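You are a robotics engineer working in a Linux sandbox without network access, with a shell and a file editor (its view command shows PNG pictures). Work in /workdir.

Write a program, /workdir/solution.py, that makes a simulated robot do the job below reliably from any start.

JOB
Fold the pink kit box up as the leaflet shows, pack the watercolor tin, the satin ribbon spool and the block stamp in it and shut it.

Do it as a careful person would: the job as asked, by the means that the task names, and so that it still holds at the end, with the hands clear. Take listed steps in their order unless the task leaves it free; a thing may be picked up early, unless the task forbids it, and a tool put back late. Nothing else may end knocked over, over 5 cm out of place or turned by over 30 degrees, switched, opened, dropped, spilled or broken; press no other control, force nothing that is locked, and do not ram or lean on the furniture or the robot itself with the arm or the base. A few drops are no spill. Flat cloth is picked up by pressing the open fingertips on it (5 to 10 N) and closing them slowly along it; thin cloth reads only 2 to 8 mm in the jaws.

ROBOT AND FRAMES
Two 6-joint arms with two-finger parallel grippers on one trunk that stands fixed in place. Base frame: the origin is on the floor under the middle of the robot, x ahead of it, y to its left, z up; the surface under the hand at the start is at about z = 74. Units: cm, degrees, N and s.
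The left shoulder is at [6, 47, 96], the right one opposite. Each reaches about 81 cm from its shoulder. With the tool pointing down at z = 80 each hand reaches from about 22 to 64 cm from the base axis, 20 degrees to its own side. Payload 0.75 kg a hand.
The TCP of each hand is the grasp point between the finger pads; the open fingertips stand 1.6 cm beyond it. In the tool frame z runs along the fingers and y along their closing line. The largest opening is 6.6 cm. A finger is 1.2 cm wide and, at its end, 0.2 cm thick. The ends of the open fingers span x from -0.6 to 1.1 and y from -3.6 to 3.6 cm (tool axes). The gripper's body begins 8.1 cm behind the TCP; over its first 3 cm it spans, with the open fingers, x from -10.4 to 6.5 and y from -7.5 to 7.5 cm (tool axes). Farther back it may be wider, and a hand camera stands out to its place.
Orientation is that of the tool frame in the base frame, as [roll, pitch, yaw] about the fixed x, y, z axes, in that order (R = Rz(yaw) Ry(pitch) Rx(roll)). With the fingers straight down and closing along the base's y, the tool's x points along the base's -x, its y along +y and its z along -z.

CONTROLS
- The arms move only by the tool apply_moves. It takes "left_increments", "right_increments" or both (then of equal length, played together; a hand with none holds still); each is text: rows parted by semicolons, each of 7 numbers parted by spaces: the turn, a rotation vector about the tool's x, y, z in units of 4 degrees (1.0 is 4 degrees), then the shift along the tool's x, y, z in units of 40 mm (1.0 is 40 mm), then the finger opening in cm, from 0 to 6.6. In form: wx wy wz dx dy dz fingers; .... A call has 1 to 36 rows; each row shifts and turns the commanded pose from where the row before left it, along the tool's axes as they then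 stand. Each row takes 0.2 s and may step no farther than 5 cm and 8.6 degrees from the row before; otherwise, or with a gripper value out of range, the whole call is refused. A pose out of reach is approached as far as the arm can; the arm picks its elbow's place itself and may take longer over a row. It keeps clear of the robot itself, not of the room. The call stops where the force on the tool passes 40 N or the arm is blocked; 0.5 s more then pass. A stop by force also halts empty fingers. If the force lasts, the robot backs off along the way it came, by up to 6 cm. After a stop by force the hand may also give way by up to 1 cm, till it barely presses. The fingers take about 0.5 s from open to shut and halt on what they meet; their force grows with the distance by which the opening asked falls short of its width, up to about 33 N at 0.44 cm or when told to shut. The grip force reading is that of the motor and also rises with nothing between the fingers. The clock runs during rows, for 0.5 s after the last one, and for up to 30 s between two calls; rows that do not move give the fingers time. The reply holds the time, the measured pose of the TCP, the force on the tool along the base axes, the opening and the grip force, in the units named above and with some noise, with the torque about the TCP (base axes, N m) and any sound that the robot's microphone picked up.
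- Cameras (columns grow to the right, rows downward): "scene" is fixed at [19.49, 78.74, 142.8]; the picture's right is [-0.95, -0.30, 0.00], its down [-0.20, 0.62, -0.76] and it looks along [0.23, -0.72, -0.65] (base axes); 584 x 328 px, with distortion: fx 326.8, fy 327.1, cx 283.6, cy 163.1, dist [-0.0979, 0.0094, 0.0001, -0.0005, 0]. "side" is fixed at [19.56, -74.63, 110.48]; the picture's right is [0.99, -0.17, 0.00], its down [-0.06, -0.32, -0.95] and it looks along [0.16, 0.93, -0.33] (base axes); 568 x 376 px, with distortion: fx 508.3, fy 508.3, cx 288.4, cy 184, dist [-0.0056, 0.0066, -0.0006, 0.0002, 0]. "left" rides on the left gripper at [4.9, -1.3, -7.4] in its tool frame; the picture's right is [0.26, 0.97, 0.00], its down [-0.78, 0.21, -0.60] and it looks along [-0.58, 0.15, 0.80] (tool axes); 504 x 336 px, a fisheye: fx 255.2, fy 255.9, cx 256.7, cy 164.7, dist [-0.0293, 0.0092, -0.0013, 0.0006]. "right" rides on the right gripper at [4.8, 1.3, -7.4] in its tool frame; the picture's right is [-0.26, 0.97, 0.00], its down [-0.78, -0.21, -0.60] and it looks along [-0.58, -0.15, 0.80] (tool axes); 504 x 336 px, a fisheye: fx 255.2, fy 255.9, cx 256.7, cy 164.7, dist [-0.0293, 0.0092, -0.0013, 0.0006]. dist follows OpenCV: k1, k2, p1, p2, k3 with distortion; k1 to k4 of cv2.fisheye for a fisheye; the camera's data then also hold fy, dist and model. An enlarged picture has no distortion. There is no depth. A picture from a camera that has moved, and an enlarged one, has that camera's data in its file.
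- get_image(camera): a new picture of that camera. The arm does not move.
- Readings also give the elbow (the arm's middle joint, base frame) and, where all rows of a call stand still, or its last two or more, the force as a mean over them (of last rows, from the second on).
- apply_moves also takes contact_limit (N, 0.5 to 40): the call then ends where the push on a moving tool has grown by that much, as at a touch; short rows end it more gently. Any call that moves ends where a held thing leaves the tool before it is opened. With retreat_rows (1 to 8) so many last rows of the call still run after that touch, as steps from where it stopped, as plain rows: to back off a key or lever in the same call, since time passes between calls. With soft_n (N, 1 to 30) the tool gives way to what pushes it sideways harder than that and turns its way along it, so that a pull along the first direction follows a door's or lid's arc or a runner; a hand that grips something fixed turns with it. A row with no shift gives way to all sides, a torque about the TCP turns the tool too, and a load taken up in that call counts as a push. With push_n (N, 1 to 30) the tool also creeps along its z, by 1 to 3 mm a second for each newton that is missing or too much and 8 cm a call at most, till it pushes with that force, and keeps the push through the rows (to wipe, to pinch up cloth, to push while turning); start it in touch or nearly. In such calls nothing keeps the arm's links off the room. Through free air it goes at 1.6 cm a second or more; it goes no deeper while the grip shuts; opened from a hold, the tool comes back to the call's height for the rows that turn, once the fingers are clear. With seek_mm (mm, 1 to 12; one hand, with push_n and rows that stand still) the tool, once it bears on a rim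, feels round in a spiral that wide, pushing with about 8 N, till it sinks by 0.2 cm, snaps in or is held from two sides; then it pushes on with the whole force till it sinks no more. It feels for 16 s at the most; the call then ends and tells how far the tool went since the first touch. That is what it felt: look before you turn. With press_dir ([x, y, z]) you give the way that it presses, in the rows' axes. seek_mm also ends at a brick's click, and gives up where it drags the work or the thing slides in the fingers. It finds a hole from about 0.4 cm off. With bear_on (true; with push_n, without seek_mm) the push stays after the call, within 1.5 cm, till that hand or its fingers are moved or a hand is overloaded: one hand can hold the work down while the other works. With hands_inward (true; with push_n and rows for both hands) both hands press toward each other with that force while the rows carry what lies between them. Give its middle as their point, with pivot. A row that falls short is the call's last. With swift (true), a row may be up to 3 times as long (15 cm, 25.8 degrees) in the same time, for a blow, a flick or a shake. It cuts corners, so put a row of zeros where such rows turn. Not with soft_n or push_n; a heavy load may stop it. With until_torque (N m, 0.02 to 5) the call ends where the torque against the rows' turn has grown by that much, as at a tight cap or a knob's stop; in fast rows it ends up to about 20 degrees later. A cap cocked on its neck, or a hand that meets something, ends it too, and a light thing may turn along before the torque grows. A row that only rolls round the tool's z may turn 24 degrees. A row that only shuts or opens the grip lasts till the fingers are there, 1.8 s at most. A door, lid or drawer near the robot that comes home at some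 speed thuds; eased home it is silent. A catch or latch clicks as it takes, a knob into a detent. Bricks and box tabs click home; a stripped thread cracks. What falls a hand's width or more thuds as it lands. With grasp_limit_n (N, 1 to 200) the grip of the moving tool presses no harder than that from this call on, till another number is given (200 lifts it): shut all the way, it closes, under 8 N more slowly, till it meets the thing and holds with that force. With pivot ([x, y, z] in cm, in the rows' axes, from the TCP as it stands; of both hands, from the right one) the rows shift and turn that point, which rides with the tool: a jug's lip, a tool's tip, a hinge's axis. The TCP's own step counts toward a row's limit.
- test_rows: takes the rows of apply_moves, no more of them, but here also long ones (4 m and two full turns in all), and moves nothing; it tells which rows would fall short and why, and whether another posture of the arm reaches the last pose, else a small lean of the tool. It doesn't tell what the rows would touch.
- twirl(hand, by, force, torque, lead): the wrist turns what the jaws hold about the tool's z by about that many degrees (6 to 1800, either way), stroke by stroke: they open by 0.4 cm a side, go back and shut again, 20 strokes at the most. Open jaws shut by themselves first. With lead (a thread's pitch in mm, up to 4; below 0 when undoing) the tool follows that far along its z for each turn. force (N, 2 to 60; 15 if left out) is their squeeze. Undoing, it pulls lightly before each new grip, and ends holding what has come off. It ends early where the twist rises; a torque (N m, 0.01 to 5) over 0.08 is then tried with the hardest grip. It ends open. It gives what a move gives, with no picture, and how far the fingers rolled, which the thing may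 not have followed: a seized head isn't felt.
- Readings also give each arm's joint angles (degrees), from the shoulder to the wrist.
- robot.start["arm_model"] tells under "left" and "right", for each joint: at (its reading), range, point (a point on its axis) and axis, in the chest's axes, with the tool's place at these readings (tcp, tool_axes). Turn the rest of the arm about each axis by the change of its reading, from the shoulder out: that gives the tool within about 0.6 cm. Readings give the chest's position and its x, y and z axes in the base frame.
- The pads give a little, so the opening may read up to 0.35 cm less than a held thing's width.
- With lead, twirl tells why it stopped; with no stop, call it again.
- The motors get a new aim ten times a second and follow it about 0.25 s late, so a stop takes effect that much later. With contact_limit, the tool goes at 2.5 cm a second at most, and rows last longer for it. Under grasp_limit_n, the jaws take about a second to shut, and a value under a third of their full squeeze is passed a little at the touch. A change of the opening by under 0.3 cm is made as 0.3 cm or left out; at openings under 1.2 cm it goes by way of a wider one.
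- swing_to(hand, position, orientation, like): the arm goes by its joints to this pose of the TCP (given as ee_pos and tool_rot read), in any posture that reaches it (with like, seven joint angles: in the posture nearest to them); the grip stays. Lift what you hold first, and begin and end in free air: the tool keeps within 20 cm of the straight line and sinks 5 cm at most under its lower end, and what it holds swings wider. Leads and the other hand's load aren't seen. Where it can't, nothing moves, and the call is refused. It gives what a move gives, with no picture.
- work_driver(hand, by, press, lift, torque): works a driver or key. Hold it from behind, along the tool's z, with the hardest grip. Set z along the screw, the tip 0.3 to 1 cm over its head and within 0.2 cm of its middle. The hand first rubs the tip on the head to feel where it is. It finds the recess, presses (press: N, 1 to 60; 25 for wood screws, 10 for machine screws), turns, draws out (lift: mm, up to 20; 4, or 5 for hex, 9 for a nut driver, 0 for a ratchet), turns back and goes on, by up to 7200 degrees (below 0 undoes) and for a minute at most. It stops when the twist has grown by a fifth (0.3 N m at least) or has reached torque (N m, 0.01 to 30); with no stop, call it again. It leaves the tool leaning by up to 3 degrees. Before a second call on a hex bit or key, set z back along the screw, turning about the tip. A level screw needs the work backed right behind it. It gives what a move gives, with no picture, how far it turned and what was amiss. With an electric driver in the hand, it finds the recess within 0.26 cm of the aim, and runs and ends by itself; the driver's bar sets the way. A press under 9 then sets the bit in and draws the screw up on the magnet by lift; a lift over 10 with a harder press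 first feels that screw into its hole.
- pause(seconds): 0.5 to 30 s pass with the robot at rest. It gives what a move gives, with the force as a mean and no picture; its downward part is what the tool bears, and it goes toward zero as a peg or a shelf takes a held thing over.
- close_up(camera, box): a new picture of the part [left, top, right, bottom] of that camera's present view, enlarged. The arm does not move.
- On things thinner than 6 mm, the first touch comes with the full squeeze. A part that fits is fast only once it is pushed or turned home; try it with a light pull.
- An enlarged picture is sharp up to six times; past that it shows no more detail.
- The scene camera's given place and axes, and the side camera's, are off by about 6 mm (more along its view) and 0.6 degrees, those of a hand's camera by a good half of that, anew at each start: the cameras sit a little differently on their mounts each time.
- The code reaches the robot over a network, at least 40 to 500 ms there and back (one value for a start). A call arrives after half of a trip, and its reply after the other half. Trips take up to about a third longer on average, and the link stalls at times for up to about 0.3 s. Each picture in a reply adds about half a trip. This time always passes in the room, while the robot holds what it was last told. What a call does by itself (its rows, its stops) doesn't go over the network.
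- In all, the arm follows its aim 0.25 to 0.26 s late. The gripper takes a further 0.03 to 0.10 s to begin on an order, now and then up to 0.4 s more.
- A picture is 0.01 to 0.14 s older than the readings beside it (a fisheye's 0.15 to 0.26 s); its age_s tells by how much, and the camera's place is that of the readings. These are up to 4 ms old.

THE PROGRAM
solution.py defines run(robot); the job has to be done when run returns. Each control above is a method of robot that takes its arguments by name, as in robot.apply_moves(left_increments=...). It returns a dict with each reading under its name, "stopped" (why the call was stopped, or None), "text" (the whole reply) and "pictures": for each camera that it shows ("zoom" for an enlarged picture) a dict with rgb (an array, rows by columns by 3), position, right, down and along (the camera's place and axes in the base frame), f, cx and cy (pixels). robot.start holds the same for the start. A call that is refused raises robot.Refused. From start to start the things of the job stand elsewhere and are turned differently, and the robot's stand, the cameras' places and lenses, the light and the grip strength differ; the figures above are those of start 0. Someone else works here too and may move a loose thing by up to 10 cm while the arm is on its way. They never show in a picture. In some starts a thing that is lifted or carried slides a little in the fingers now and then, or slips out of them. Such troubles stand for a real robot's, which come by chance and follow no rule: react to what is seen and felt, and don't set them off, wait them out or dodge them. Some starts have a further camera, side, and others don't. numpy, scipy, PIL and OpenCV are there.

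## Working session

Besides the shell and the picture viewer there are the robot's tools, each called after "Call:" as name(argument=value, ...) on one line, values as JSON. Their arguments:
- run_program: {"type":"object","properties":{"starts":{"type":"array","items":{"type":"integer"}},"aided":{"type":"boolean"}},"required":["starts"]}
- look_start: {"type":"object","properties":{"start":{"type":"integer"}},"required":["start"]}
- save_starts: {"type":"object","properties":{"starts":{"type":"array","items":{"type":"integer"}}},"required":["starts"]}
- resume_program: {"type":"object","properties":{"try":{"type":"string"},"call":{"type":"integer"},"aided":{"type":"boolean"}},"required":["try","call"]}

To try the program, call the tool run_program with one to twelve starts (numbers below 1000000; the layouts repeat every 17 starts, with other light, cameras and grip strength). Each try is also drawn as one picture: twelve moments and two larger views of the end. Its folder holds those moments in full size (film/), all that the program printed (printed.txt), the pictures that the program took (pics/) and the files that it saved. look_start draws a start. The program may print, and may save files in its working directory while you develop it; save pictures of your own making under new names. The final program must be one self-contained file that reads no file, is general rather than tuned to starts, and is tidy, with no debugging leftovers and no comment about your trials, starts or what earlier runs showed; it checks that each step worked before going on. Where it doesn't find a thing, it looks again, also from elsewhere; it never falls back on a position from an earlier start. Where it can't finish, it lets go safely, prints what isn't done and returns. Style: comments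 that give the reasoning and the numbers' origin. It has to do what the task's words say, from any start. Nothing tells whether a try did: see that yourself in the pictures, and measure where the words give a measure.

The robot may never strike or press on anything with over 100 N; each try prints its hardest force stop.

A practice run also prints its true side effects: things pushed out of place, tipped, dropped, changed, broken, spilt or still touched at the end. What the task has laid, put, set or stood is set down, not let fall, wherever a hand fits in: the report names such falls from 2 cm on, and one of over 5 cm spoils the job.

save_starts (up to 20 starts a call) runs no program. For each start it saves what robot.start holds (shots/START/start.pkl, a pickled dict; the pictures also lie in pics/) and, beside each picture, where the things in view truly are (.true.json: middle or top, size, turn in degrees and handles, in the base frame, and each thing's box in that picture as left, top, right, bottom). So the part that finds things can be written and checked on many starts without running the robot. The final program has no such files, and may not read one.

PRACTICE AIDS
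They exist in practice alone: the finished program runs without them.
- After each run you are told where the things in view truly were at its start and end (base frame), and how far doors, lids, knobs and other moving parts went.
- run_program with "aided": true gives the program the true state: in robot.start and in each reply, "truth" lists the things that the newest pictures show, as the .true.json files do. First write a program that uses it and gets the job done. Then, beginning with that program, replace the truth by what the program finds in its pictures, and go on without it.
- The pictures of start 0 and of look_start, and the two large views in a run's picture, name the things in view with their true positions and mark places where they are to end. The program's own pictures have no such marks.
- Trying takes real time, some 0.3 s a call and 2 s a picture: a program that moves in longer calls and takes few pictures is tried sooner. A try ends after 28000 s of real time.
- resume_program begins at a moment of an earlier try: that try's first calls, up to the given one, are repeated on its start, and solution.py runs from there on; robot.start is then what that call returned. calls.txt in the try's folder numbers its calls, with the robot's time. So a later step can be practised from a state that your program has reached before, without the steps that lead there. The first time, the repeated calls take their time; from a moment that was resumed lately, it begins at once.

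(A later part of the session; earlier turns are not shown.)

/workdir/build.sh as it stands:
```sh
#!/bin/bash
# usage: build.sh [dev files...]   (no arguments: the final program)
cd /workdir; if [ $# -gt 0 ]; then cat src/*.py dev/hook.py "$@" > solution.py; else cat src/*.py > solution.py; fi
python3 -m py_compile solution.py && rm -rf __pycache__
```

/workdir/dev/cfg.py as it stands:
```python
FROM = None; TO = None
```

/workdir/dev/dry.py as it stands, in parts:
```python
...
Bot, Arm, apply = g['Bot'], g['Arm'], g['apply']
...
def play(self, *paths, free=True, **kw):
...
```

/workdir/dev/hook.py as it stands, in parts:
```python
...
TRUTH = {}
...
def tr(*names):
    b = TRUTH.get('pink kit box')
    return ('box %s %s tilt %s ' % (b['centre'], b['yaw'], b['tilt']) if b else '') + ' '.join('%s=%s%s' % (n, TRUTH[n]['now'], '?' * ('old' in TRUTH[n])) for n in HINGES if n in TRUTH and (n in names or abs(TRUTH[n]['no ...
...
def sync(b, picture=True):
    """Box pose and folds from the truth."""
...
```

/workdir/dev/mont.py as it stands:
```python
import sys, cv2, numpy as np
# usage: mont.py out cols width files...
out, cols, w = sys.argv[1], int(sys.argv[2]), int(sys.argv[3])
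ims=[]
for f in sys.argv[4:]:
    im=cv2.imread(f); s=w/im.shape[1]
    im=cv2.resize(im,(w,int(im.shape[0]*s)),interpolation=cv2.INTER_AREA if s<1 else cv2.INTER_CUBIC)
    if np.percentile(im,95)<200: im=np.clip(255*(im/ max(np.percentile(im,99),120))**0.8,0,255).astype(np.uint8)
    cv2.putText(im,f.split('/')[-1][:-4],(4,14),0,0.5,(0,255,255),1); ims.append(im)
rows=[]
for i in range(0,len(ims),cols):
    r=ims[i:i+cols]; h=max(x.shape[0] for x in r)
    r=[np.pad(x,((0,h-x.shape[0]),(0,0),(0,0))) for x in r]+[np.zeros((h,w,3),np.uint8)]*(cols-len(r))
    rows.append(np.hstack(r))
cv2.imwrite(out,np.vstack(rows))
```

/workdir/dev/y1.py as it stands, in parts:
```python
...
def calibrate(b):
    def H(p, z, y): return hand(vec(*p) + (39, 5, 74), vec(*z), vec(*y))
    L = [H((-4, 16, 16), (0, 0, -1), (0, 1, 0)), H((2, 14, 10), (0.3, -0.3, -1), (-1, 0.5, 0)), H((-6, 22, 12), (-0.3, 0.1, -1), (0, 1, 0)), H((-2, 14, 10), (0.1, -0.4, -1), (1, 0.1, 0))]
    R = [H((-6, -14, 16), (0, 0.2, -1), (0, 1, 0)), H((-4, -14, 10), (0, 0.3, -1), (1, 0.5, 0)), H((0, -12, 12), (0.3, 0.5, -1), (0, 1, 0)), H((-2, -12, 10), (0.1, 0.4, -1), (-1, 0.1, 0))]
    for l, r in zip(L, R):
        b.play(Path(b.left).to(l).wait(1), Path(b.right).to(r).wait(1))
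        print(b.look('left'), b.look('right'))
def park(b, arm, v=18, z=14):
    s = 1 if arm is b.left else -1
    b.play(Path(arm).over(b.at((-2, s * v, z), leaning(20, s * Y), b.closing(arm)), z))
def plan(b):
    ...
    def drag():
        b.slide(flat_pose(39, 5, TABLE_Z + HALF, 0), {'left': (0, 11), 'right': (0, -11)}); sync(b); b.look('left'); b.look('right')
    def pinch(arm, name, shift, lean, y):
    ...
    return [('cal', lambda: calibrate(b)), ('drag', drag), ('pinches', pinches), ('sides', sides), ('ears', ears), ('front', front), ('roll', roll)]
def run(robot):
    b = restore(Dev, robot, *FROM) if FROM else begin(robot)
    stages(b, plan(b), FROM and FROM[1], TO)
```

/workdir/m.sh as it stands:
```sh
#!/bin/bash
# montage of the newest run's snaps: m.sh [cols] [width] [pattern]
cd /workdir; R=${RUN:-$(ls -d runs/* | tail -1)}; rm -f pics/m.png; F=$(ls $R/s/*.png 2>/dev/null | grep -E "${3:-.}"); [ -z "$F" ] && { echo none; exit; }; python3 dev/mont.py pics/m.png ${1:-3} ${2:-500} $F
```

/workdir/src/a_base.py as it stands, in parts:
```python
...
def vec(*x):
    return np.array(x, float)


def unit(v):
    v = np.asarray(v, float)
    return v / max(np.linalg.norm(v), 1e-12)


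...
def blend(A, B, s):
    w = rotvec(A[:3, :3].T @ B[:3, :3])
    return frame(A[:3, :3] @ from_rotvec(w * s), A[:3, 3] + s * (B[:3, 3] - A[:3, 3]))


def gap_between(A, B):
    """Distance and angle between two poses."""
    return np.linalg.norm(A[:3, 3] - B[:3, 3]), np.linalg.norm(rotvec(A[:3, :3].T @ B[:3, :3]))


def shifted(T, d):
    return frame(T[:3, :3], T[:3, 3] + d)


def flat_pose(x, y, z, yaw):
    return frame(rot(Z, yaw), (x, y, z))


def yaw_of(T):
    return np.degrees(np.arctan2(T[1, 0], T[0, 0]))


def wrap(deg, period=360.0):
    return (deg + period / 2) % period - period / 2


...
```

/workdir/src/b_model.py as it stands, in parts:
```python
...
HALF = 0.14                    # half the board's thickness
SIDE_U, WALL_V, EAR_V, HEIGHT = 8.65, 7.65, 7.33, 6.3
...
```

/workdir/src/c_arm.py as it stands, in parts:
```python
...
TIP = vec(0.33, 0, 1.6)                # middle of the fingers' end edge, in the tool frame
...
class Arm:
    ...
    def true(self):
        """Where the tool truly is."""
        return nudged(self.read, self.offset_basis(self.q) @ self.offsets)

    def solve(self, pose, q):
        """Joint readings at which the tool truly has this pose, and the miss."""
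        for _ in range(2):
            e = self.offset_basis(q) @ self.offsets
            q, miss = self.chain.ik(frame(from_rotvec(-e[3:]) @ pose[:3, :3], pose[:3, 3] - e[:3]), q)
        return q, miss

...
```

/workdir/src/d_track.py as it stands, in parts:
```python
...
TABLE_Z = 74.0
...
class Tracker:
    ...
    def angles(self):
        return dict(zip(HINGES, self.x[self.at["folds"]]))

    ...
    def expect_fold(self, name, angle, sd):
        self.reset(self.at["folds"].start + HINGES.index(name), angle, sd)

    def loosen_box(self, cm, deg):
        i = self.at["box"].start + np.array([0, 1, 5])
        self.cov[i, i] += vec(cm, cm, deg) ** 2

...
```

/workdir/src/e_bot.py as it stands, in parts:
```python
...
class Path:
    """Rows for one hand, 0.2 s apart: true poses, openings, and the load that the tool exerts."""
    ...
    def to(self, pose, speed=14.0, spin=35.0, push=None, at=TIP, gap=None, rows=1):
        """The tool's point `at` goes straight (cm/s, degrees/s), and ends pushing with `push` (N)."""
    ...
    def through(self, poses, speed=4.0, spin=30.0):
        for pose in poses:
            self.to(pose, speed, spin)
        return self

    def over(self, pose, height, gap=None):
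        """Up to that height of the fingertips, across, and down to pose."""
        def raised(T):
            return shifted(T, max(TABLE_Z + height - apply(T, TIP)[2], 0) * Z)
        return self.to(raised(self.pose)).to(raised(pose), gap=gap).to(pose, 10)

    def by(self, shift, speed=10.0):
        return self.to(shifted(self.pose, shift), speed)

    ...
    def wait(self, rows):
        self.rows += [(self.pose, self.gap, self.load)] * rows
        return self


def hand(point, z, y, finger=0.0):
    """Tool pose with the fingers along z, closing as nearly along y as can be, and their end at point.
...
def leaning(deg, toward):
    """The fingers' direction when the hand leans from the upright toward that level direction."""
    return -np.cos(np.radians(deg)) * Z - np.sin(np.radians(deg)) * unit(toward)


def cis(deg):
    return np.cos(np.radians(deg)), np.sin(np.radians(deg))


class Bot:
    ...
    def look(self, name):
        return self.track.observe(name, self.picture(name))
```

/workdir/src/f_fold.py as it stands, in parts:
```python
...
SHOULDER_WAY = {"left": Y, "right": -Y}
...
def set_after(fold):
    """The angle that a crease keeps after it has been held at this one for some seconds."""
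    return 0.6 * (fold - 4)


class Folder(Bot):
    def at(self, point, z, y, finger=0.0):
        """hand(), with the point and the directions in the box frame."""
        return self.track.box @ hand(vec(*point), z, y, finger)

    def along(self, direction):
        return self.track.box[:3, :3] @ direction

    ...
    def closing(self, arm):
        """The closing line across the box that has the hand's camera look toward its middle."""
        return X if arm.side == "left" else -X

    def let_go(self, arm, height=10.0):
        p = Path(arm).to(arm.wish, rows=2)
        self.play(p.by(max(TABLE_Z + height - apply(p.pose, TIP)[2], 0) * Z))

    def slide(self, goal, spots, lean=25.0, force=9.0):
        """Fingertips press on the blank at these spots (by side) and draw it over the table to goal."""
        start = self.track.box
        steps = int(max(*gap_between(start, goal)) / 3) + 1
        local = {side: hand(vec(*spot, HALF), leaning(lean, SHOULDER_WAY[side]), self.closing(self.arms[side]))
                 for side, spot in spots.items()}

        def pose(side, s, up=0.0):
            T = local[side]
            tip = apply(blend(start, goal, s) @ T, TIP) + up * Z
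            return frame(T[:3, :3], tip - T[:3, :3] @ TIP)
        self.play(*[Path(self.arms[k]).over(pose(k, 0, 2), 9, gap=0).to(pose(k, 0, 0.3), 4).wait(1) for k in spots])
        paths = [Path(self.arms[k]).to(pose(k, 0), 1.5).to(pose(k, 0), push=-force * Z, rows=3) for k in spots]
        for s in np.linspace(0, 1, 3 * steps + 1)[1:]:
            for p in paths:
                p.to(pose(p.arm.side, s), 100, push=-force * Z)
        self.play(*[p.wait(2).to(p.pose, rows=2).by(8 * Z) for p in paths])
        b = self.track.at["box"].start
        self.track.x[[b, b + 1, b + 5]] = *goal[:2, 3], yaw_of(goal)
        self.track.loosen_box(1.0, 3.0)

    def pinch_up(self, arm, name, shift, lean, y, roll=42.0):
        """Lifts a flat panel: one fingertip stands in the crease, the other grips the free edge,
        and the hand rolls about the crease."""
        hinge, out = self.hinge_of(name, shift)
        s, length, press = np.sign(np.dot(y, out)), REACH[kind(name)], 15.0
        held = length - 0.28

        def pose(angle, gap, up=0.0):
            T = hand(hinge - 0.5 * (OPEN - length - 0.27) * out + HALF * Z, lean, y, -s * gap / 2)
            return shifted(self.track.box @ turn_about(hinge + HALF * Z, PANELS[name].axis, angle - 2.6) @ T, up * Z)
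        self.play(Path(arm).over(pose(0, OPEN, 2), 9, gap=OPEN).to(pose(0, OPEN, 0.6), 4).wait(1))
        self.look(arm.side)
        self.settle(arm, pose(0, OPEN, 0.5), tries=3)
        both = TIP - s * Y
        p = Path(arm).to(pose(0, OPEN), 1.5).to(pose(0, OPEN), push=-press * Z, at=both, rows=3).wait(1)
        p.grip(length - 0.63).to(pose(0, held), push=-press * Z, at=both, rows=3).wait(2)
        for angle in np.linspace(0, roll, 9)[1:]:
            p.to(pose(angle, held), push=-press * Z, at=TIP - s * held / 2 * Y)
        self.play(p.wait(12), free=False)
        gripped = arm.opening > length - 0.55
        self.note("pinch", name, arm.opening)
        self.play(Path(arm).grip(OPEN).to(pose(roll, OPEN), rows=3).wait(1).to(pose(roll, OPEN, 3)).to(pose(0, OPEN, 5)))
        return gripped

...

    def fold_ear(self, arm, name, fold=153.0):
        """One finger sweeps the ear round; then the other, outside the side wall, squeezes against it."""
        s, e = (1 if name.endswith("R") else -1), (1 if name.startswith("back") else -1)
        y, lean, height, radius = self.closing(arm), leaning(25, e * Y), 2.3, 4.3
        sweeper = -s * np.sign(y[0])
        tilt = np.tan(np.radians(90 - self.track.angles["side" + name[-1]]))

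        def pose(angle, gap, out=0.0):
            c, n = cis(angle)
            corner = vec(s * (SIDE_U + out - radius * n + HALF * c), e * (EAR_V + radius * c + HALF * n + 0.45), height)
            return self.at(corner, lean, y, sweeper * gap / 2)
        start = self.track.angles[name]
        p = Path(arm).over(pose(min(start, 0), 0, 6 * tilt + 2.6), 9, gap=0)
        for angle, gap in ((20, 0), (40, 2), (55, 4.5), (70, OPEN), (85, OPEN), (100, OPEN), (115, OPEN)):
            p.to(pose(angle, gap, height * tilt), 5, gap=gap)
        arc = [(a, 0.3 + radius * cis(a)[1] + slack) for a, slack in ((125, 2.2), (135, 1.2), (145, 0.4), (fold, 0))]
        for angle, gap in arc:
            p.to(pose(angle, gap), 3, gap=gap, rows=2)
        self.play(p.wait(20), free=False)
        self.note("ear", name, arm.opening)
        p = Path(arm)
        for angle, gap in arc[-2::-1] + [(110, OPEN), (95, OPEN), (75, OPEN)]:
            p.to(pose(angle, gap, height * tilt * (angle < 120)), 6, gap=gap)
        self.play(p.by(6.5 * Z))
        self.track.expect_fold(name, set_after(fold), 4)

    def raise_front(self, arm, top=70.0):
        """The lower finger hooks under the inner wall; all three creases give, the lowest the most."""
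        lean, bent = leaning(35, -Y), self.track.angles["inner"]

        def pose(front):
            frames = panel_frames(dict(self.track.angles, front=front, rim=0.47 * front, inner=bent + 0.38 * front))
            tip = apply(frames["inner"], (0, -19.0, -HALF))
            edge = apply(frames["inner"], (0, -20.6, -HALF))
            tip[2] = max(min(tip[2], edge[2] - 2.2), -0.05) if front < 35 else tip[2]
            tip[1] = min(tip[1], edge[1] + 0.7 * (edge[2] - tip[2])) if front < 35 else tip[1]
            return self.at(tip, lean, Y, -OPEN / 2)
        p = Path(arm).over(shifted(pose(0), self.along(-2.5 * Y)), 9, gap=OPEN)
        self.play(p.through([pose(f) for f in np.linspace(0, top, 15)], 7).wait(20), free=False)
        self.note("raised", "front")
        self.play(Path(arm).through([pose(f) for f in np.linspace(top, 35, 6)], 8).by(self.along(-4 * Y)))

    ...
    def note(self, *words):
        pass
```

Call:
run_program(starts=[7], aided=true)

```text
start 7: the program crashed; ended at 163 s after 68 calls; force stops 0; side effects: kit box is still touched; picture: runs/020_start7/film.png
truly, at the start (base frame, cm): pink kit box middle [41.5, 5.9, 74.1], turned 18.0 degrees; watercolor tin middle [62.1, -23.8, 74.8], turned 171.0 degrees; pink kit box inside top [41.4, 6.0, 74.3], turned 18.0 degrees; satin ribbon spool middle [41.2, -23.2, 74.8], turned 93.0 degrees; block stamp middle [38.3, -32.3, 74.8], turned -90.0 degrees; pink kit box left side middle [30.2, 2.2, 74.1], turned to -0.0 degrees (shut 90.0, open 0.0); pink kit box left back ear middle [27.1, 12.0, 74.1], turned to 0.0 degrees (shut 90.0, open 0.0); pink kit box left front ear middle [33.4, -7.5, 74.1], turned to -0.0 degrees (shut 90.0, open 0.0); pink kit box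 back wall middle [38.1, 16.2, 74.1], turned to -0.0 degrees (shut 90.0, open 0.0); pink kit box front wall middle [44.8, -4.4, 74.1], turned to -0.0 degrees (shut 90.0, open 0.0); pink kit box wall top middle [45.9, -7.7, 74.1], turned to -0.0 degrees (shut 90.0, open 0.0); pink kit box left lid wing middle [24.8, 23.0, 74.1], turned to 0.0 degrees (shut 90.0, open 0.0); pink kit box inner wall middle [47.0, -11.0, 74.1], turned to -0.0 degrees (shut 90.0, open 0.0); pink kit box lid middle [34.9, 26.0, 74.1], turned to 0.0 degrees (shut 90.0, open 0.0); pink kit box right side middle [52.7, 9.5, 74.1], turned to -0.0 degrees (shut 90.0, open 0.0); pink kit box right back ear middle [49.5, 19.3, 74.1], turned to 0.0 degrees (shut 90.0, open 0.0)
truly, at the end (base frame, cm): pink kit box middle [41.3, 5.0, 74.1], turned 16.0 degrees; watercolor tin middle [62.1, -23.8, 74.8], turned 171.0 degrees; pink kit box inside top [41.3, 5.2, 74.3], turned 16.0 degrees; satin ribbon spool middle [41.2, -23.2, 74.8], turned 93.0 degrees; block stamp middle [38.3, -32.3, 74.8], turned -90.0 degrees; pink kit box back wall middle [38.4, 15.4, 74.1], turned to 0.0 degrees (shut 90.0, open 0.0); pink kit box left back ear middle [29.4, 12.3, 77.2], turned to 0.1 degrees (shut 90.0, open 0.0); pink kit box right back ear middle [47.7, 17.5, 77.2], turned to 0.0 degrees (shut 90.0, open 0.0); pink kit box left side middle [32.2, 2.4, 77.2], turned to 73.9 degrees (shut 90.0, open 0.0); pink kit box right side middle [50.5, 7.6, 77.2], turned to 73.1 degrees (shut 90.0, open 0.0); pink kit box lid middle [35.6, 25.3, 74.2], turned to -0.0 degrees (shut 90.0, open 0.0); pink kit box inner wall middle [46.2, -11.9, 75.1], turned to 18.5 degrees (shut 90.0, open 0.0); pink kit box wall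 top middle [45.3, -8.8, 74.2], turned to -0.3 degrees (shut 90.0, open 0.0); pink kit box left front ear middle [35.0, -7.5, 77.2], turned to 0.2 degrees (shut 90.0, open 0.0); pink kit box front wall middle [44.3, -5.4, 74.2], turned to 0.0 degrees (shut 90.0, open 0.0); pink kit box left lid wing middle [25.3, 22.8, 74.2], turned to 0.0 degrees (shut 90.0, open 0.0)
truly, parts that move: pink kit box left side turns from 90 (shut) to 0 (open) degrees: -0 at the start, -0 to 129.2 on the way, 73.9 at the end; pink kit box left back ear turns from 90 (shut) to 0 (open) degrees: 0 at the start, 0 to 0.1 on the way, 0.1 at the end; pink kit box left front ear turns from 90 (shut) to 0 (open) degrees: -0 at the start, -0 to 0.2 on the way, 0.2 at the end; pink kit box back wall turns from 90 (shut) to 0 (open) degrees: -0 at the start, -0 to -0 on the way, 0 at the end; pink kit box front wall turns from 90 (shut) to 0 (open) degrees: -0 at the start, -0.1 to 0.1 on the way, 0 at the end; pink kit box wall top turns from 90 (shut) to 0 (open) degrees: -0 at the start, -0.3 to 0.6 on the way, -0.3 at the end; pink kit box left lid wing turns from 90 (shut) to 0 (open) degrees: 0 at the start, 0 to 0 on the way, 0 at the end; pink kit box inner wall turns from 90 (shut) to 0 (open) degrees: -0 at the start, -0 to 41.4 on the way, 18.5 at the end
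(np.float64(1.0), 157) (np.float64(0.9940119760479041), 167)
(np.float64(0.9132947976878613), 173) (np.float64(1.0), 90)
(np.float64(0.9794520547945206), 146) (np.float64(0.9933774834437086), 151)
(np.float64(0.9663461538461539), 208) (np.float64(1.0), 177)
MARK cal call 12 t=17.9 box [41.5, 5.9, 74.1] 18.0 tilt 0 
MARK drag call 17 t=29.9 box [41.2, 5.3, 74.2] 15.0 tilt 0 
   pinch sideR 5.82 box [41.2, 5.3, 74.1] 15.0 tilt 0 sideR=41.1
True
   pinch sideL 5.93 box [41.2, 5.2, 74.1] 16.0 tilt 0 sideL=41.7 sideR=18.3
True
   pinch inner 5.67 box [41.2, 5.2, 74.2] 16.0 tilt 0 sideL=16.6 sideR=18.3 inner=41.4
True
MARK pinches call 47 t=97.0 box [41.2, 5.2, 74.2] 16.0 tilt 0 sideL=16.6? sideR=18.3? inner=18.5
   over sideR box [41.2, 5.2, 74.1] 16.0 tilt 0 sideL=16.6 sideR=127.6 inner=18.5
   over sideL box [41.2, 5.2, 74.1] 16.0 tilt 0 sideL=129.2 sideR=73.1 inner=18.5
MARK sides call 65 t=150.5 box [41.2, 5.1, 74.2] 16.0 tilt 0 sideL=73.9? sideR=73.1? inner=18.5
Traceback (most recent call last):
  File "solution.py", line 1053, in run
    stages(b, plan(b), FROM and FROM[1], TO)
    ~~~~~~^^^^^^^^^^^^^^^^^^^^^^^^^^^^^^^^^^
  File "solution.py", line 999, in stages
    f(); mark(b, n)
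    ~^^
  File "solution.py", line 1044, in ears
    sync(b); b.fold_ear(R, n)
             ~~~~~~~~~~^^^^^^
  File "solution.py", line 878, in fold_ear
    self.play(p.wait(20), free=False)
    ~~~~~~~~~^^^^^^^^^^^^^^^^^^^^^^^^
  File "solution.py", line 715, in play
    rows = {p.arm.side + "_increments": ";".join(p.arm.row(*p.rows[i]) for i in part) for p in paths}
                                        ~~~~~~~~^^^^^^^^^^^^^^^^^^^^^^^^^^^^^^^^^^^^^
  File "solution.py", line 715, in <genexpr>
    rows = {p.arm.side + "_increments": ";".join(p.arm.row(*p.rows[i]) for i in part) for p in paths}
                                                 ~~~~~~~~~^^^^^^^^^^^^
  File "solution.py", line 417, in row
    raise Trouble("the %s hand cannot reach %s" % (self.side, np.round(pose[:3, 3], 1)))
<run_path>.Trouble: the right hand cannot reach [55.5 -4.8 85.4]
```

```bash
cd /workdir && ls runs/020_start7 runs/020_start7/s | head -60; sed -n 10,18p runs/020_start7/calls.txt | cut -c1-300; ./m.sh 3 500 'pinch|over'
```

```text
runs/020_start7:
calls.txt
film
film.png
pics
printed.txt
s
solution.py
st_cal.pkl
st_drag.pkl
st_pinches.pkl
st_sides.pkl

runs/020_start7/s:
015_sync_scene.pkl
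015_sync_scene.png
025_pinch_scene.pkl
025_pinch_scene.png
027_sync_scene.pkl
027_sync_scene.png
033_pinch_scene.pkl
033_pinch_scene.png
035_sync_scene.pkl
035_sync_scene.png
044_pinch_scene.pkl
044_pinch_scene.png
046_sync_scene.pkl
046_sync_scene.png
050_sync_scene.pkl
050_sync_scene.png
053_over_scene.pkl
053_over_scene.png
055_sync_scene.pkl
055_sync_scene.png
058_over_scene.pkl
058_over_scene.png
063_sync_scene.pkl
063_sync_scene.png
068_sync_scene.pkl
068_sync_scene.png
10 17.9 s apply_moves
11 18.3 s get_image
12 18.9 s get_image
13 22.6 s apply_moves
14 29.9 s apply_moves
15 30.2 s close_up
16 30.8 s get_image
17 31.5 s get_image
18 34.0 s apply_moves
```

View /workdir/runs/020_start7/film.png

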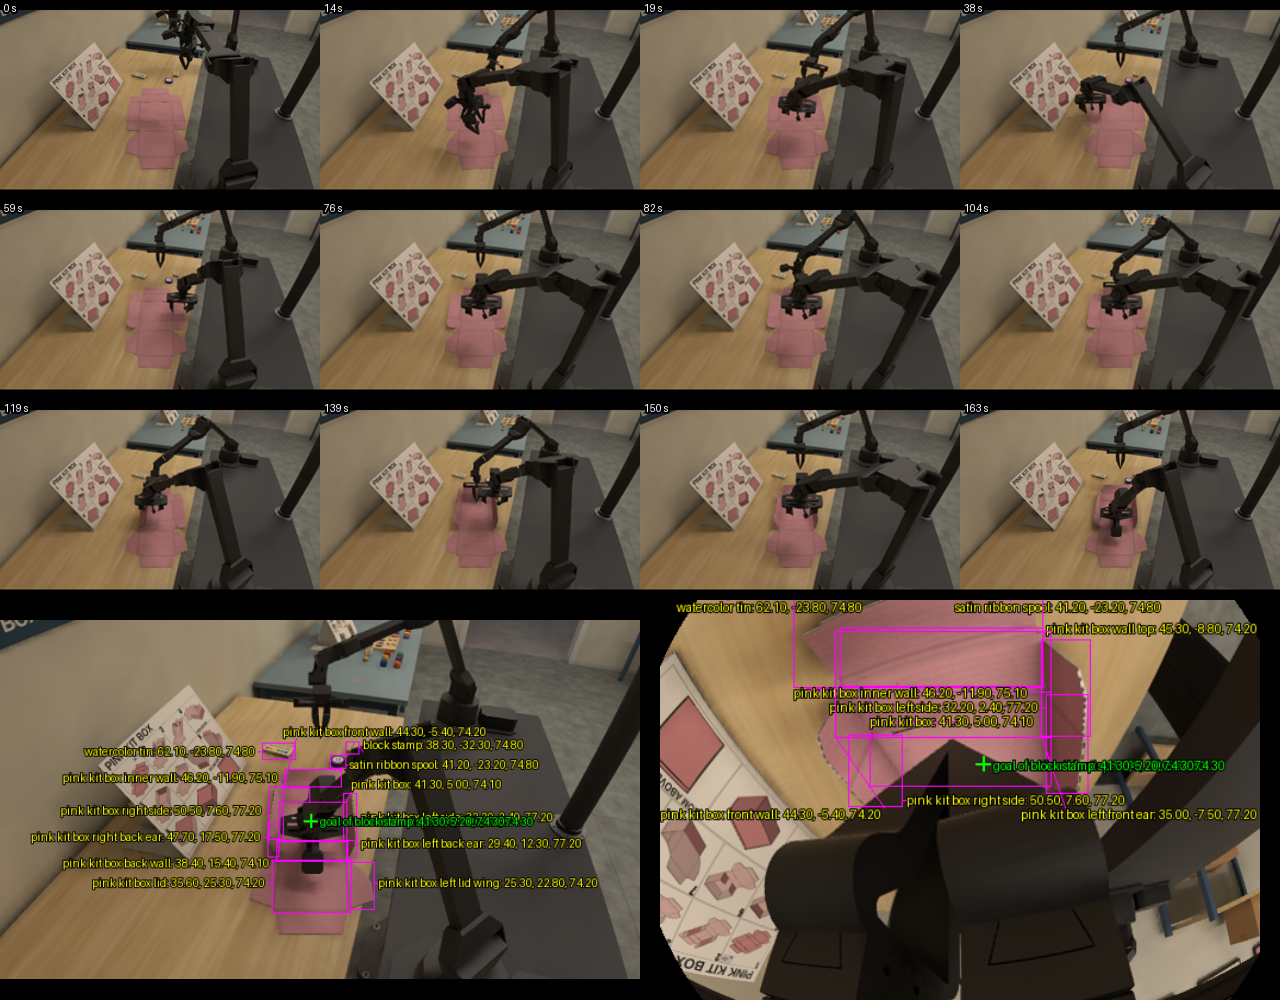

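```bash
cd /workdir && cat > dev/y2.py <<'EOF'
def plan(b):
    L, R = b.left, b.right
    def test(arm, spot, lean, toward, y, gap, force, move):
        sync(b); B0 = np.array(TRUTH['pink kit box']['centre'][:2]); y0 = TRUTH['pink kit box']['yaw']
        P = b.at((*spot, HALF), leaning(lean, toward), y)
        b.play(Path(arm).over(shifted(P, 2*Z), 5, gap=gap).to(shifted(P, .3*Z), 4).wait(1))
        b.play(Path(arm).to(P, 1.5).to(P, push=-force*Z, rows=3).wait(1), free=False)
        t0 = apply(arm.true(), TIP)
        b.play(Path(arm).to(shifted(P, move), 2, push=-force*Z).wait(2), free=False)
        t1 = apply(arm.true(), TIP); t = TRUTH['pink kit box']
        print('lean', lean, 'gap', gap, 'F', force, 'asked', move, 'tip', t1 - t0, 'z', t1[2], 'box', np.array(t['centre'][:2]) - B0, t['yaw'] - y0, 'force', arm.force)
        b.let_go(arm, 4)
    def tests():
        park(b, R, 22)
        test(L, (0, 5), 0, Y, X, 0, 9, vec(-2, 2, 0))
        test(L, (0, 5), 0, Y, X, 6.6, 9, vec(2, -2, 0))
        test(L, (0, 5), 25, Y, X, 0, 9, vec(-2, 2, 0))
        test(L, (0, 5), 25, Y, -X, 0, 9, vec(2, -2, 0))
        test(L, (0, 5), 20, Y, Y, 6.6, 9, vec(-2, 2, 0))
        test(L, (0, 5), 0, Y, X, 0, 3, vec(2, -2, 0))
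        test(L, (0, 5), 0, Y, X, 0, 20, vec(-2, 2, 0))
    return [('cal', None), ('tests', tests)]
EOF
sed -i 's/^def run(robot):/def run(robot):/' dev/y1.py
cat > go.sh <<'EOF'
#!/bin/bash
# go.sh "devfiles" [run mark|- -] [to]: builds a staged experiment and dry-runs it (NODRY=1 skips that)
cd /workdir
if [ "$2" = "-" ] || [ -z "$2" ]; then F=None; else F="('$2', '$3')"; fi
if [ -z "$4" ]; then T=None; else T="'$4'"; fi
echo "FROM = $F; TO = $T" > dev/cfg.py; ./build.sh dev/cfg.py $1 && { [ -n "$NODRY" ] || python3 dev/dry.py ${START:-7}; }
[ "$F" != None ] && grep "MARK $3 " runs/$2/printed.txt | cut -c1-40; true
EOF
NODRY=1 ./go.sh "dev/y1.py dev/y2.py" 020_start7 cal
```

```text
MARK cal call 12 t=17.9 box [41.5, 5.9, 
```

Call:
resume_program(try="020_start7", call=12, aided=true)

```text
start 7: the program crashed; ended at 74 s after 24 calls; force stops 1, the hardest at 40 N; side effects: kit box back is still touched; picture: runs/021_start7/film.png
truly, at the start (base frame, cm): pink kit box middle [41.5, 5.9, 74.1], turned 18.0 degrees; watercolor tin middle [62.1, -23.8, 74.8], turned 171.0 degrees; pink kit box inside top [41.4, 6.0, 74.3], turned 18.0 degrees; satin ribbon spool middle [41.2, -23.2, 74.8], turned 93.0 degrees; block stamp middle [38.3, -32.3, 74.8], turned -90.0 degrees; pink kit box left side middle [30.2, 2.2, 74.1], turned to -0.0 degrees (shut 90.0, open 0.0); pink kit box left back ear middle [27.1, 12.0, 74.1], turned to 0.0 degrees (shut 90.0, open 0.0); pink kit box left front ear middle [33.4, -7.5, 74.1], turned to -0.0 degrees (shut 90.0, open 0.0); pink kit box back wall middle [38.1, 16.2, 74.1], turned to -0.0 degrees (shut 90.0, open 0.0); pink kit box front wall middle [44.8, -4.4, 74.1], turned to -0.0 degrees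 (shut 90.0, open 0.0); pink kit box wall top middle [45.9, -7.7, 74.1], turned to -0.0 degrees (shut 90.0, open 0.0); pink kit box left lid wing middle [24.8, 23.0, 74.1], turned to 0.0 degrees (shut 90.0, open 0.0); pink kit box inner wall middle [47.0, -11.0, 74.1], turned to -0.0 degrees (shut 90.0, open 0.0); pink kit box lid middle [34.9, 26.0, 74.1], turned to 0.0 degrees (shut 90.0, open 0.0); pink kit box right side middle [52.7, 9.5, 74.1], turned to -0.0 degrees (shut 90.0, open 0.0); pink kit box right back ear middle [49.5, 19.3, 74.1], turned to 0.0 degrees (shut 90.0, open 0.0)
truly, at the end (base frame, cm): pink kit box middle [42.0, 5.0, 74.1], turned 18.0 degrees; watercolor tin middle [62.1, -23.8, 74.8], turned 171.0 degrees; pink kit box inside top [41.9, 5.2, 74.3], turned 18.0 degrees; satin ribbon spool middle [41.2, -23.2, 74.8], turned 93.0 degrees; block stamp middle [38.3, -32.3, 74.8], turned -90.0 degrees; pink kit box back wall middle [38.6, 15.3, 74.1], turned to 0.0 degrees (shut 90.0, open 0.0); pink kit box right back ear middle [50.0, 18.4, 74.2], turned to 0.0 degrees (shut 90.0, open 0.0); pink kit box right side middle [53.2, 8.7, 74.2], turned to 0.0 degrees (shut 90.0, open 0.0); pink kit box left back ear middle [27.6, 11.1, 74.2], turned to 0.0 degrees (shut 90.0, open 0.0); pink kit box left side middle [30.7, 1.3, 74.2], turned to 0.0 degrees (shut 90.0, open 0.0); pink kit box lid middle [35.4, 25.1, 74.1], turned to 0.0 degrees (shut 90.0, open 0.0); pink kit box inner wall middle [47.5, -11.9, 74.2], turned to 0.0 degrees (shut 90.0, open 0.0); pink kit box front wall middle [45.3, -5.3, 74.2], turned to 0.0 degrees (shut 90.0, open 0.0); pink kit box wall top middle [46.4, -8.6, 74.2], turned to 0.0 degrees (shut 90.0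, open 0.0); pink kit box right lid wing middle [45.3, 28.7, 74.2], turned to 0.0 degrees (shut 90.0, open 0.0); pink kit box left lid wing middle [25.2, 22.1, 74.2], turned to 0.0 degrees (shut 90.0, open 0.0)
truly, parts that move: pink kit box left side turns from 90 (shut) to 0 (open) degrees: -0 at the start, -0 to -0 on the way, 0 at the end; pink kit box left back ear turns from 90 (shut) to 0 (open) degrees: 0 at the start, 0 to 0 on the way, 0 at the end; pink kit box left front ear turns from 90 (shut) to 0 (open) degrees: -0 at the start, -0 to -0 on the way, 0 at the end; pink kit box back wall turns from 90 (shut) to 0 (open) degrees: -0 at the start, -0 to -0 on the way, 0 at the end; pink kit box front wall turns from 90 (shut) to 0 (open) degrees: -0 at the start, -0 to -0 on the way, 0 at the end; pink kit box wall top turns from 90 (shut) to 0 (open) degrees: -0 at the start, -0 to -0 on the way, 0 at the end; pink kit box left lid wing turns from 90 (shut) to 0 (open) degrees: 0 at the start, 0 to 0 on the way, 0 at the end; pink kit box inner wall turns from 90 (shut) to 0 (open) degrees: -0 at the start, -0 to -0 on the way, 0 at the end
lean 0 gap 0 F 9 asked [-2.  2.  0.] tip [-1.87  2.03 -0.02] z 74.17315936734742 box [-1.6  1.6] 0.0 force [ 9.2 -9.8  1.9]
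lean 0 gap 6.6 F 9 asked [ 2. -2.  0.] tip [ 1.77 -1.83 -0.01] z 74.1705681899916 box [ 1.6 -1.9] 0.0 force [-12.2  12.8  20.1]
lean 25 gap 0 F 9 asked [-2.  2.  0.] tip [-2.16  1.99  0.  ] z 74.43755613843179 box [-1.7  1.6] 0.0 force [ 8.5 -7.4 -1.1]
lean 25 gap 0 F 9 asked [ 2. -2.  0.] tip [ 1.73 -1.9  -0.09] z 74.36290933400711 box [ 1.7 -1.9] 0.0 force [-10.5  10.2  18.2]
Traceback (most recent call last):
  File "solution.py", line 1053, in run
    stages(b, plan(b), FROM and FROM[1], TO)
    ~~~~~~^^^^^^^^^^^^^^^^^^^^^^^^^^^^^^^^^^
  File "solution.py", line 999, in stages
    f(); mark(b, n)
    ~^^
  File "solution.py", line 1072, in tests
    test(L, (0, 5), 20, Y, Y, 6.6, 9, vec(-2, 2, 0))
    ~~~~^^^^^^^^^^^^^^^^^^^^^^^^^^^^^^^^^^^^^^^^^^^^
  File "solution.py", line 1060, in test
    b.play(Path(arm).to(P, 1.5).to(P, push=-force*Z, rows=3).wait(1), free=False)
    ~~~~~~^^^^^^^^^^^^^^^^^^^^^^^^^^^^^^^^^^^^^^^^^^^^^^^^^^^^^^^^^^^^^^^^^^^^^^^
  File "solution.py", line 720, in play
    raise Trouble("a move was stopped: " + str(reply["stopped"]))
<run_path>.Trouble: a move was stopped: stopped in row 5 (left hand): the force on the tool passed its limit at 40 N (the readings are from after the stop); the commanded pose is now the measured one
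```

```bash
cd /workdir && python3 - <<'EOF'
import re
s = open('src/f_fold.py').read()
a, b = s.index('    def slide(self'), s.index('    def pinch_up(')
new = '''    def slide(self, goal, spot=(0, 5)):
        """A left fingertip presses on the blank and draws it over the table to goal. Its friction
        cannot turn the blank as well, so for a turn the right one pushes the inner wall's edge."""
        start = self.track.box
        turn = wrap(yaw_of(goal) - yaw_of(start))
        tips = {self.left: ((*spot, HALF), 7.0, 0 * X)}
        if abs(turn) > 1.5:
            way = np.sign(turn) * X
            tips[self.right] = (vec(0, -18, -HALF) - 8.5 * way, 3.0, way)

        def pose(arm, s, up=0.0, back=0.0):
            point, _, way = tips[arm]
            B = blend(start, goal, s)
            y = self.closing(arm) if arm is self.left else B[:3, :3] @ self.closing(arm)
            return hand(apply(B, point - back * way) + up * Z, leaning(15, SHOULDER_WAY[arm.side]), y)
        self.play(*[Path(a).over(pose(a, 0, 2, 0.8), 9, gap=0).to(pose(a, 0, 0.3, 0.8), 4).wait(1) for a in tips])
        paths = [Path(a).to(pose(a, 0, 0, 0.8), 1.5).to(pose(a, 0, 0, 0.8), push=-tips[a][1] * Z, rows=3) for a in tips]
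        for s in np.linspace(0, 1, int(max(gap_between(start, goal)[0], abs(turn) * 0.6)) + 3):
            for p in paths:
                way = unit(pose(p.arm, s + 0.01)[:3, 3] - pose(p.arm, s)[:3, 3])
                p.to(pose(p.arm, s), 100, push=4 * way - tips[p.arm][1] * Z)
        self.play(*[p.wait(2).to(p.pose, rows=2).by(8 * Z) for p in paths])
        b = self.track.at["box"].start
        self.track.x[[b, b + 1, b + 5]] = *goal[:2, 3], yaw_of(goal)
        self.track.loosen_box(1.0, 3.0)

'''
open('src/f_fold.py','w').write(s[:a] + new + s[b:])
s = open('dev/y1.py').read()
s = s.replace("""b.slide(flat_pose(39, 5, TABLE_Z + HALF, 0), {'left': (0, 11), 'right': (0, -11)}); sync(b); b.look('left'); b.look('right')""",
"""for _ in range(2):
            b.slide(flat_pose(39, 5, TABLE_Z + HALF, 0)); sync(b); print(tr()); b.look('left'); b.look('right')
            d, a = gap_between(b.track.box, flat_pose(39, 5, TABLE_Z + HALF, 0))
            if d < 1 and a < 3: break""")
s = s.replace("print(b.look('left'), b.look('right'))", "b.look('left'), b.look('right')")
open('dev/y1.py','w').write(s)
EOF
./go.sh dev/y1.py 020_start7 cal | tail -30
```

```text
  !! drag:1036/slide:808 elbow 27.9 right row 7/16 q [ 35.  63.  28.  11.  79. -72.]
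  !! drag:1036/slide:808 limit 1.7 right row 14/16 q [ 35.  68.  34.  12.  68. -75.]
  !! drag:1036/slide:814 limit 1.4 right row 0/26 q [ 35.  69.  34.  12.  68. -75.]
  !! roll:1057/roll_in:912 box 0.3 inner right row 15/18 q [45. 37. 92. 45. 33. 11.]
  !! roll:1057/roll_in:922 box 0.7 inner right row 3/16 q [54. 54. 58. -1. 66. 56.]
  !! roll:1057/roll_in:924 box 0.8 inner right row 2/8 q [54. 53. 59. -1. 66. 56.]
dry ok: 37 moves, 179 s
MARK cal call 12 t=17.9 box [41.5, 5.9, 
```

```bash
cd /workdir && sed -i 's/leaning(15, SHOULDER_WAY\[arm.side\]), y)/leaning(22, SHOULDER_WAY[arm.side]), y)/' src/f_fold.py && NODRY=1 ./go.sh dev/y1.py 020_start7 cal
```

```text
MARK cal call 12 t=17.9 box [41.5, 5.9, 
```

Call:
resume_program(try="020_start7", call=12, aided=true)

```text
start 7: the program crashed; ended at 198 s after 66 calls; force stops 1, the hardest at 40 N; side effects: kit box is still touched; kit box left side is still touched; kit box left front ear is still touched; picture: runs/022_start7/film.png
truly, at the start (base frame, cm): pink kit box middle [41.5, 5.9, 74.1], turned 18.0 degrees; watercolor tin middle [62.1, -23.8, 74.8], turned 171.0 degrees; pink kit box inside top [41.4, 6.0, 74.3], turned 18.0 degrees; satin ribbon spool middle [41.2, -23.2, 74.8], turned 93.0 degrees; block stamp middle [38.3, -32.3, 74.8], turned -90.0 degrees; pink kit box left side middle [30.2, 2.2, 74.1], turned to -0.0 degrees (shut 90.0, open 0.0); pink kit box left back ear middle [27.1, 12.0, 74.1], turned to 0.0 degrees (shut 90.0, open 0.0); pink kit box left front ear middle [33.4, -7.5, 74.1], turned to -0.0 degrees (shut 90.0, open 0.0); pink kit box back wall middle [38.1, 16.2, 74.1], turned to -0.0 degrees (shut 90.0, open 0.0); pink kit box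 front wall middle [44.8, -4.4, 74.1], turned to -0.0 degrees (shut 90.0, open 0.0); pink kit box wall top middle [45.9, -7.7, 74.1], turned to -0.0 degrees (shut 90.0, open 0.0); pink kit box left lid wing middle [24.8, 23.0, 74.1], turned to 0.0 degrees (shut 90.0, open 0.0); pink kit box inner wall middle [47.0, -11.0, 74.1], turned to -0.0 degrees (shut 90.0, open 0.0); pink kit box lid middle [34.9, 26.0, 74.1], turned to 0.0 degrees (shut 90.0, open 0.0); pink kit box right side middle [52.7, 9.5, 74.1], turned to -0.0 degrees (shut 90.0, open 0.0); pink kit box right back ear middle [49.5, 19.3, 74.1], turned to 0.0 degrees (shut 90.0, open 0.0)
truly, at the end (base frame, cm): pink kit box middle [40.3, 6.9, 74.3], turned 3.0 degrees; watercolor tin middle [62.1, -23.8, 74.8], turned 171.0 degrees; pink kit box inside top [40.3, 7.1, 74.5], turned 3.0 degrees; satin ribbon spool middle [41.2, -23.2, 74.8], turned 93.0 degrees; block stamp middle [38.3, -32.3, 74.8], turned -90.0 degrees; pink kit box left front ear middle [34.0, -3.6, 77.1], turned to 12.3 degrees (shut 90.0, open 0.0); pink kit box back wall middle [39.8, 17.7, 74.1], turned to 1.3 degrees (shut 90.0, open 0.0); pink kit box left side middle [33.0, 6.6, 77.2], turned to 114.5 degrees (shut 90.0, open 0.0); pink kit box left back ear middle [32.5, 16.9, 77.0], turned to -0.5 degrees (shut 90.0, open 0.0); pink kit box front wall middle [40.8, -3.9, 74.3], turned to -4.3 degrees (shut 90.0, open 0.0); pink kit box right back ear middle [49.3, 17.7, 77.1], turned to -0.7 degrees (shut 90.0, open 0.0); pink kit box right side middle [49.8, 7.4, 77.4], turned to 75.2 degrees (shut 90.0, open 0.0); pink kit box wall top middle [41.0, -7.4, 74.1], turned to 3.0 degrees (shut 90.0, open 0.0); pink kit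 box inner wall middle [41.1, -10.7, 75.1], turned to 18.5 degrees (shut 90.0, open 0.0); pink kit box lid middle [39.4, 28.0, 74.2], turned to -0.0 degrees (shut 90.0, open 0.0); pink kit box left lid wing middle [28.8, 27.8, 74.2], turned to 0.0 degrees (shut 90.0, open 0.0)
truly, parts that move: pink kit box left side turns from 90 (shut) to 0 (open) degrees: -0 at the start, -0 to 127.3 on the way, 114.5 at the end; pink kit box left back ear turns from 90 (shut) to 0 (open) degrees: 0 at the start, -0.5 to 0 on the way, -0.5 at the end; pink kit box left front ear turns from 90 (shut) to 0 (open) degrees: -0 at the start, -0 to 13.2 on the way, 12.3 at the end; pink kit box back wall turns from 90 (shut) to 0 (open) degrees: -0 at the start, -0 to 1.4 on the way, 1.3 at the end; pink kit box front wall turns from 90 (shut) to 0 (open) degrees: -0 at the start, -4.6 to 0.1 on the way, -4.3 at the end; pink kit box wall top turns from 90 (shut) to 0 (open) degrees: -0 at the start, -0.3 to 3.3 on the way, 3 at the end; pink kit box left lid wing turns from 90 (shut) to 0 (open) degrees: 0 at the start, 0 to 0 on the way, 0 at the end; pink kit box inner wall turns from 90 (shut) to 0 (open) degrees: -0 at the start, -0 to 41.1 on the way, 18.5 at the end
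box [37.6, 4.1, 74.2] 5.0 tilt 0 
box [39.0, 5.2, 74.2] -2.0 tilt 0 
MARK drag call 22 t=38.8 box [39.0, 5.2, 74.2] -2.0 tilt 0 
   pinch sideR 5.85 box [38.6, 5.3, 74.1] -1.0 tilt 0 sideR=40.5
True
   pinch sideL 5.93 box [38.5, 5.3, 74.1] -1.0 tilt 0 sideL=41.1 sideR=17.8
True
   pinch inner 5.69 box [38.6, 5.3, 74.2] 0.0 tilt 0 sideL=16.3 sideR=17.8 inner=41.1
True
MARK pinches call 50 t=104.2 box [38.6, 5.4, 74.2] 0.0 tilt 0 sideL=16.3? sideR=17.8? inner=18.5
   over sideR box [38.5, 5.4, 74.1] 1.0 tilt 0 sideL=16.3 sideR=127.3 inner=18.5
   over sideL box [38.5, 5.4, 74.1] 1.0 tilt 0 sideL=127.3 sideR=73.0 inner=18.5
MARK sides call 68 t=158.1 box [38.5, 5.4, 74.2] 1.0 tilt 0 sideL=72.9? sideR=73.0? inner=18.5
   ear frontearR 2.21 box [38.4, 5.3, 74.3] 0.0 tilt 1 sideL=72.9 sideR=114.1 frontearR=9.5 front=-3.0 rim=1.9 inner=18.5 back=0.9
Traceback (most recent call last):
  File "solution.py", line 1061, in run
    stages(b, plan(b), FROM and FROM[1], TO)
    ~~~~~~^^^^^^^^^^^^^^^^^^^^^^^^^^^^^^^^^^
  File "solution.py", line 1004, in stages
    f(); mark(b, n)
    ~^^
  File "solution.py", line 1052, in ears
    sync(b); b.fold_ear(R, n)
             ~~~~~~~~~~^^^^^^
  File "solution.py", line 883, in fold_ear
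    self.play(p.wait(20), free=False)
    ~~~~~~~~~^^^^^^^^^^^^^^^^^^^^^^^^
  File "solution.py", line 720, in play
    raise Trouble("a move was stopped: " + str(reply["stopped"]))
<run_path>.Trouble: a move was stopped: stopped in row 9 (right hand): the force on the tool passed its limit at 40 N (the readings are from after the stop); the commanded pose is now the measured one
```

```bash
cd /workdir && ./m.sh 3 600 'ear|06[0-9]|07[0-9]'; ls runs/022_start7/s/*.png | tail -5
```

```text
runs/022_start7/s/061_over_scene.png
runs/022_start7/s/066_sync_scene.png
runs/022_start7/s/071_sync_scene.png
runs/022_start7/s/074_ear_scene.png
runs/022_start7/s/076_sync_scene.png
```

View /workdir/pics/m.png

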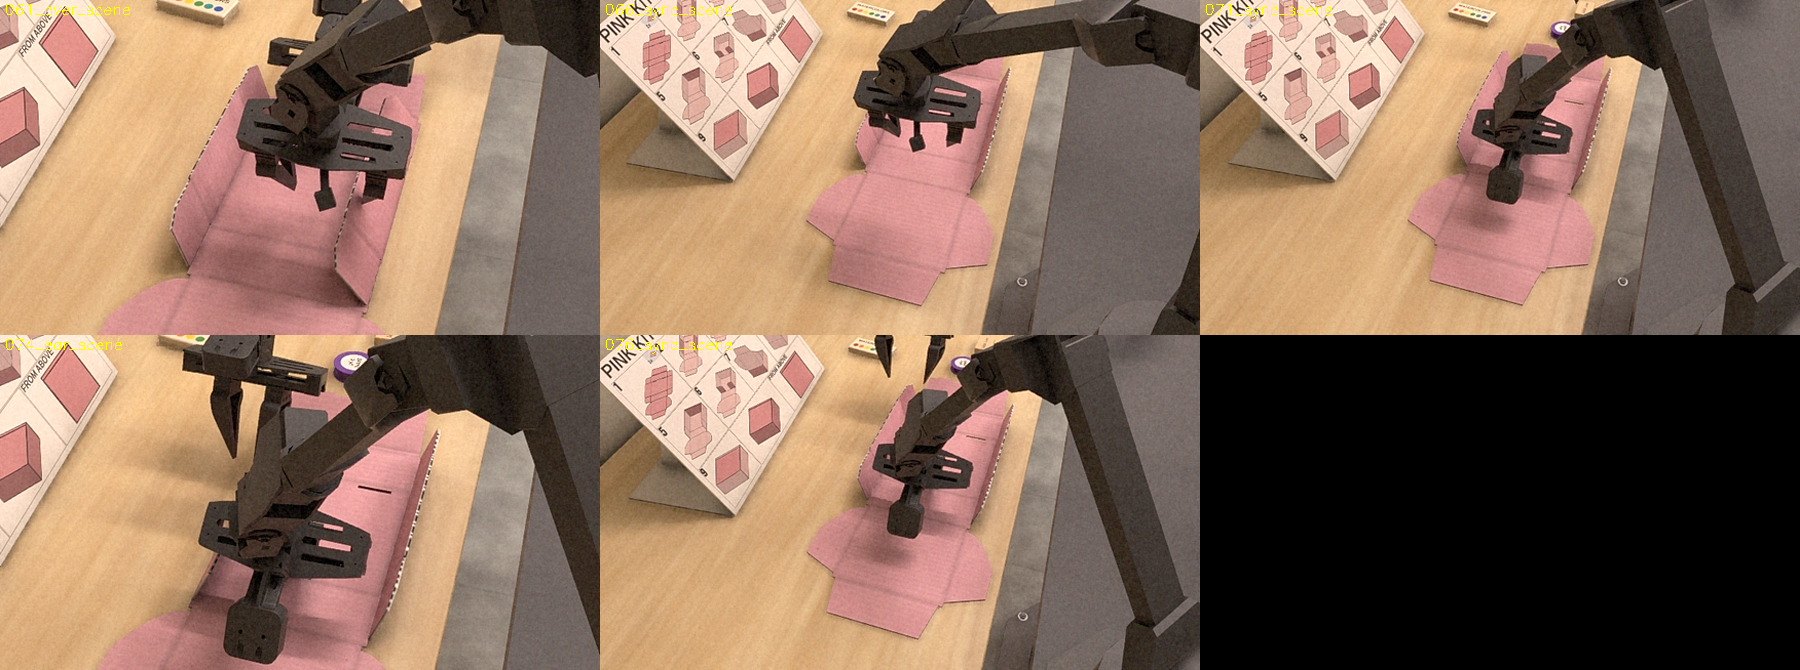

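```bash
cd /workdir && python3 - <<'EOF'
s = open('src/f_fold.py').read()
a, b = s.index('    def fold_ear(self'), s.index('    def raise_front(')
new = '''    def fold_ear(self, arm, name, fold=135.0):
        """The outer finger sweeps the ear round. It pushes low and with its upright pad, since a push
        near the top would tip the side wall in and drive the ear into the board."""
        s, e = (1 if name.endswith("R") else -1), (1 if name.startswith("back") else -1)
        y, lean, height, radius, gap = self.closing(arm), leaning(33, e * Y), 2.2, 4.2, 3.0
        tilt = np.tan(np.radians(90 - self.track.angles["side" + name[-1]]))

        def pose(angle, out=0.0):
            c, n = cis(angle)
            out += SIDE_U + height * tilt - radius * n + HALF * c - 0.2 * (c < 0)
            return self.at((s * out, e * (EAR_V + radius * c + HALF * n + 0.42), height), lean, y, s * y[0] * gap / 2)
        p = Path(arm).over(pose(0, 4 * tilt + 1.0), 9, gap=gap)
        for angle in np.linspace(0, fold, 16):
            c, n = cis(angle)
            p.to(pose(angle), 5, push=self.along(vec(-s * c, -e * n, 0)))
        self.play(p.wait(20), free=False)
        self.note("ear", name)
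        rest = set_after(fold)
        self.play(Path(arm).through([pose(a) for a in np.linspace(fold, rest - 25, 8)], 8).by(6.5 * Z))
        self.track.expect_fold(name, rest, 4)

'''
open('src/f_fold.py','w').write(s[:a] + new + s[b:])
EOF
./go.sh dev/y1.py 022_start7 sides | tail -30
```

```text
  !! roll:1052/roll_in:907 box 0.4 inner right row 14/17 q [46. 37. 92. 45. 33. 11.]
  !! roll:1052/roll_in:917 box 0.7 inner right row 3/16 q [55. 54. 57. -1. 67. 56.]
  !! roll:1052/roll_in:919 box 0.8 inner right row 2/8 q [55. 54. 59. -1. 66. 56.]
dry ok: 12 moves, 67 s
MARK sides call 68 t=158.1 box [38.5, 5.
```

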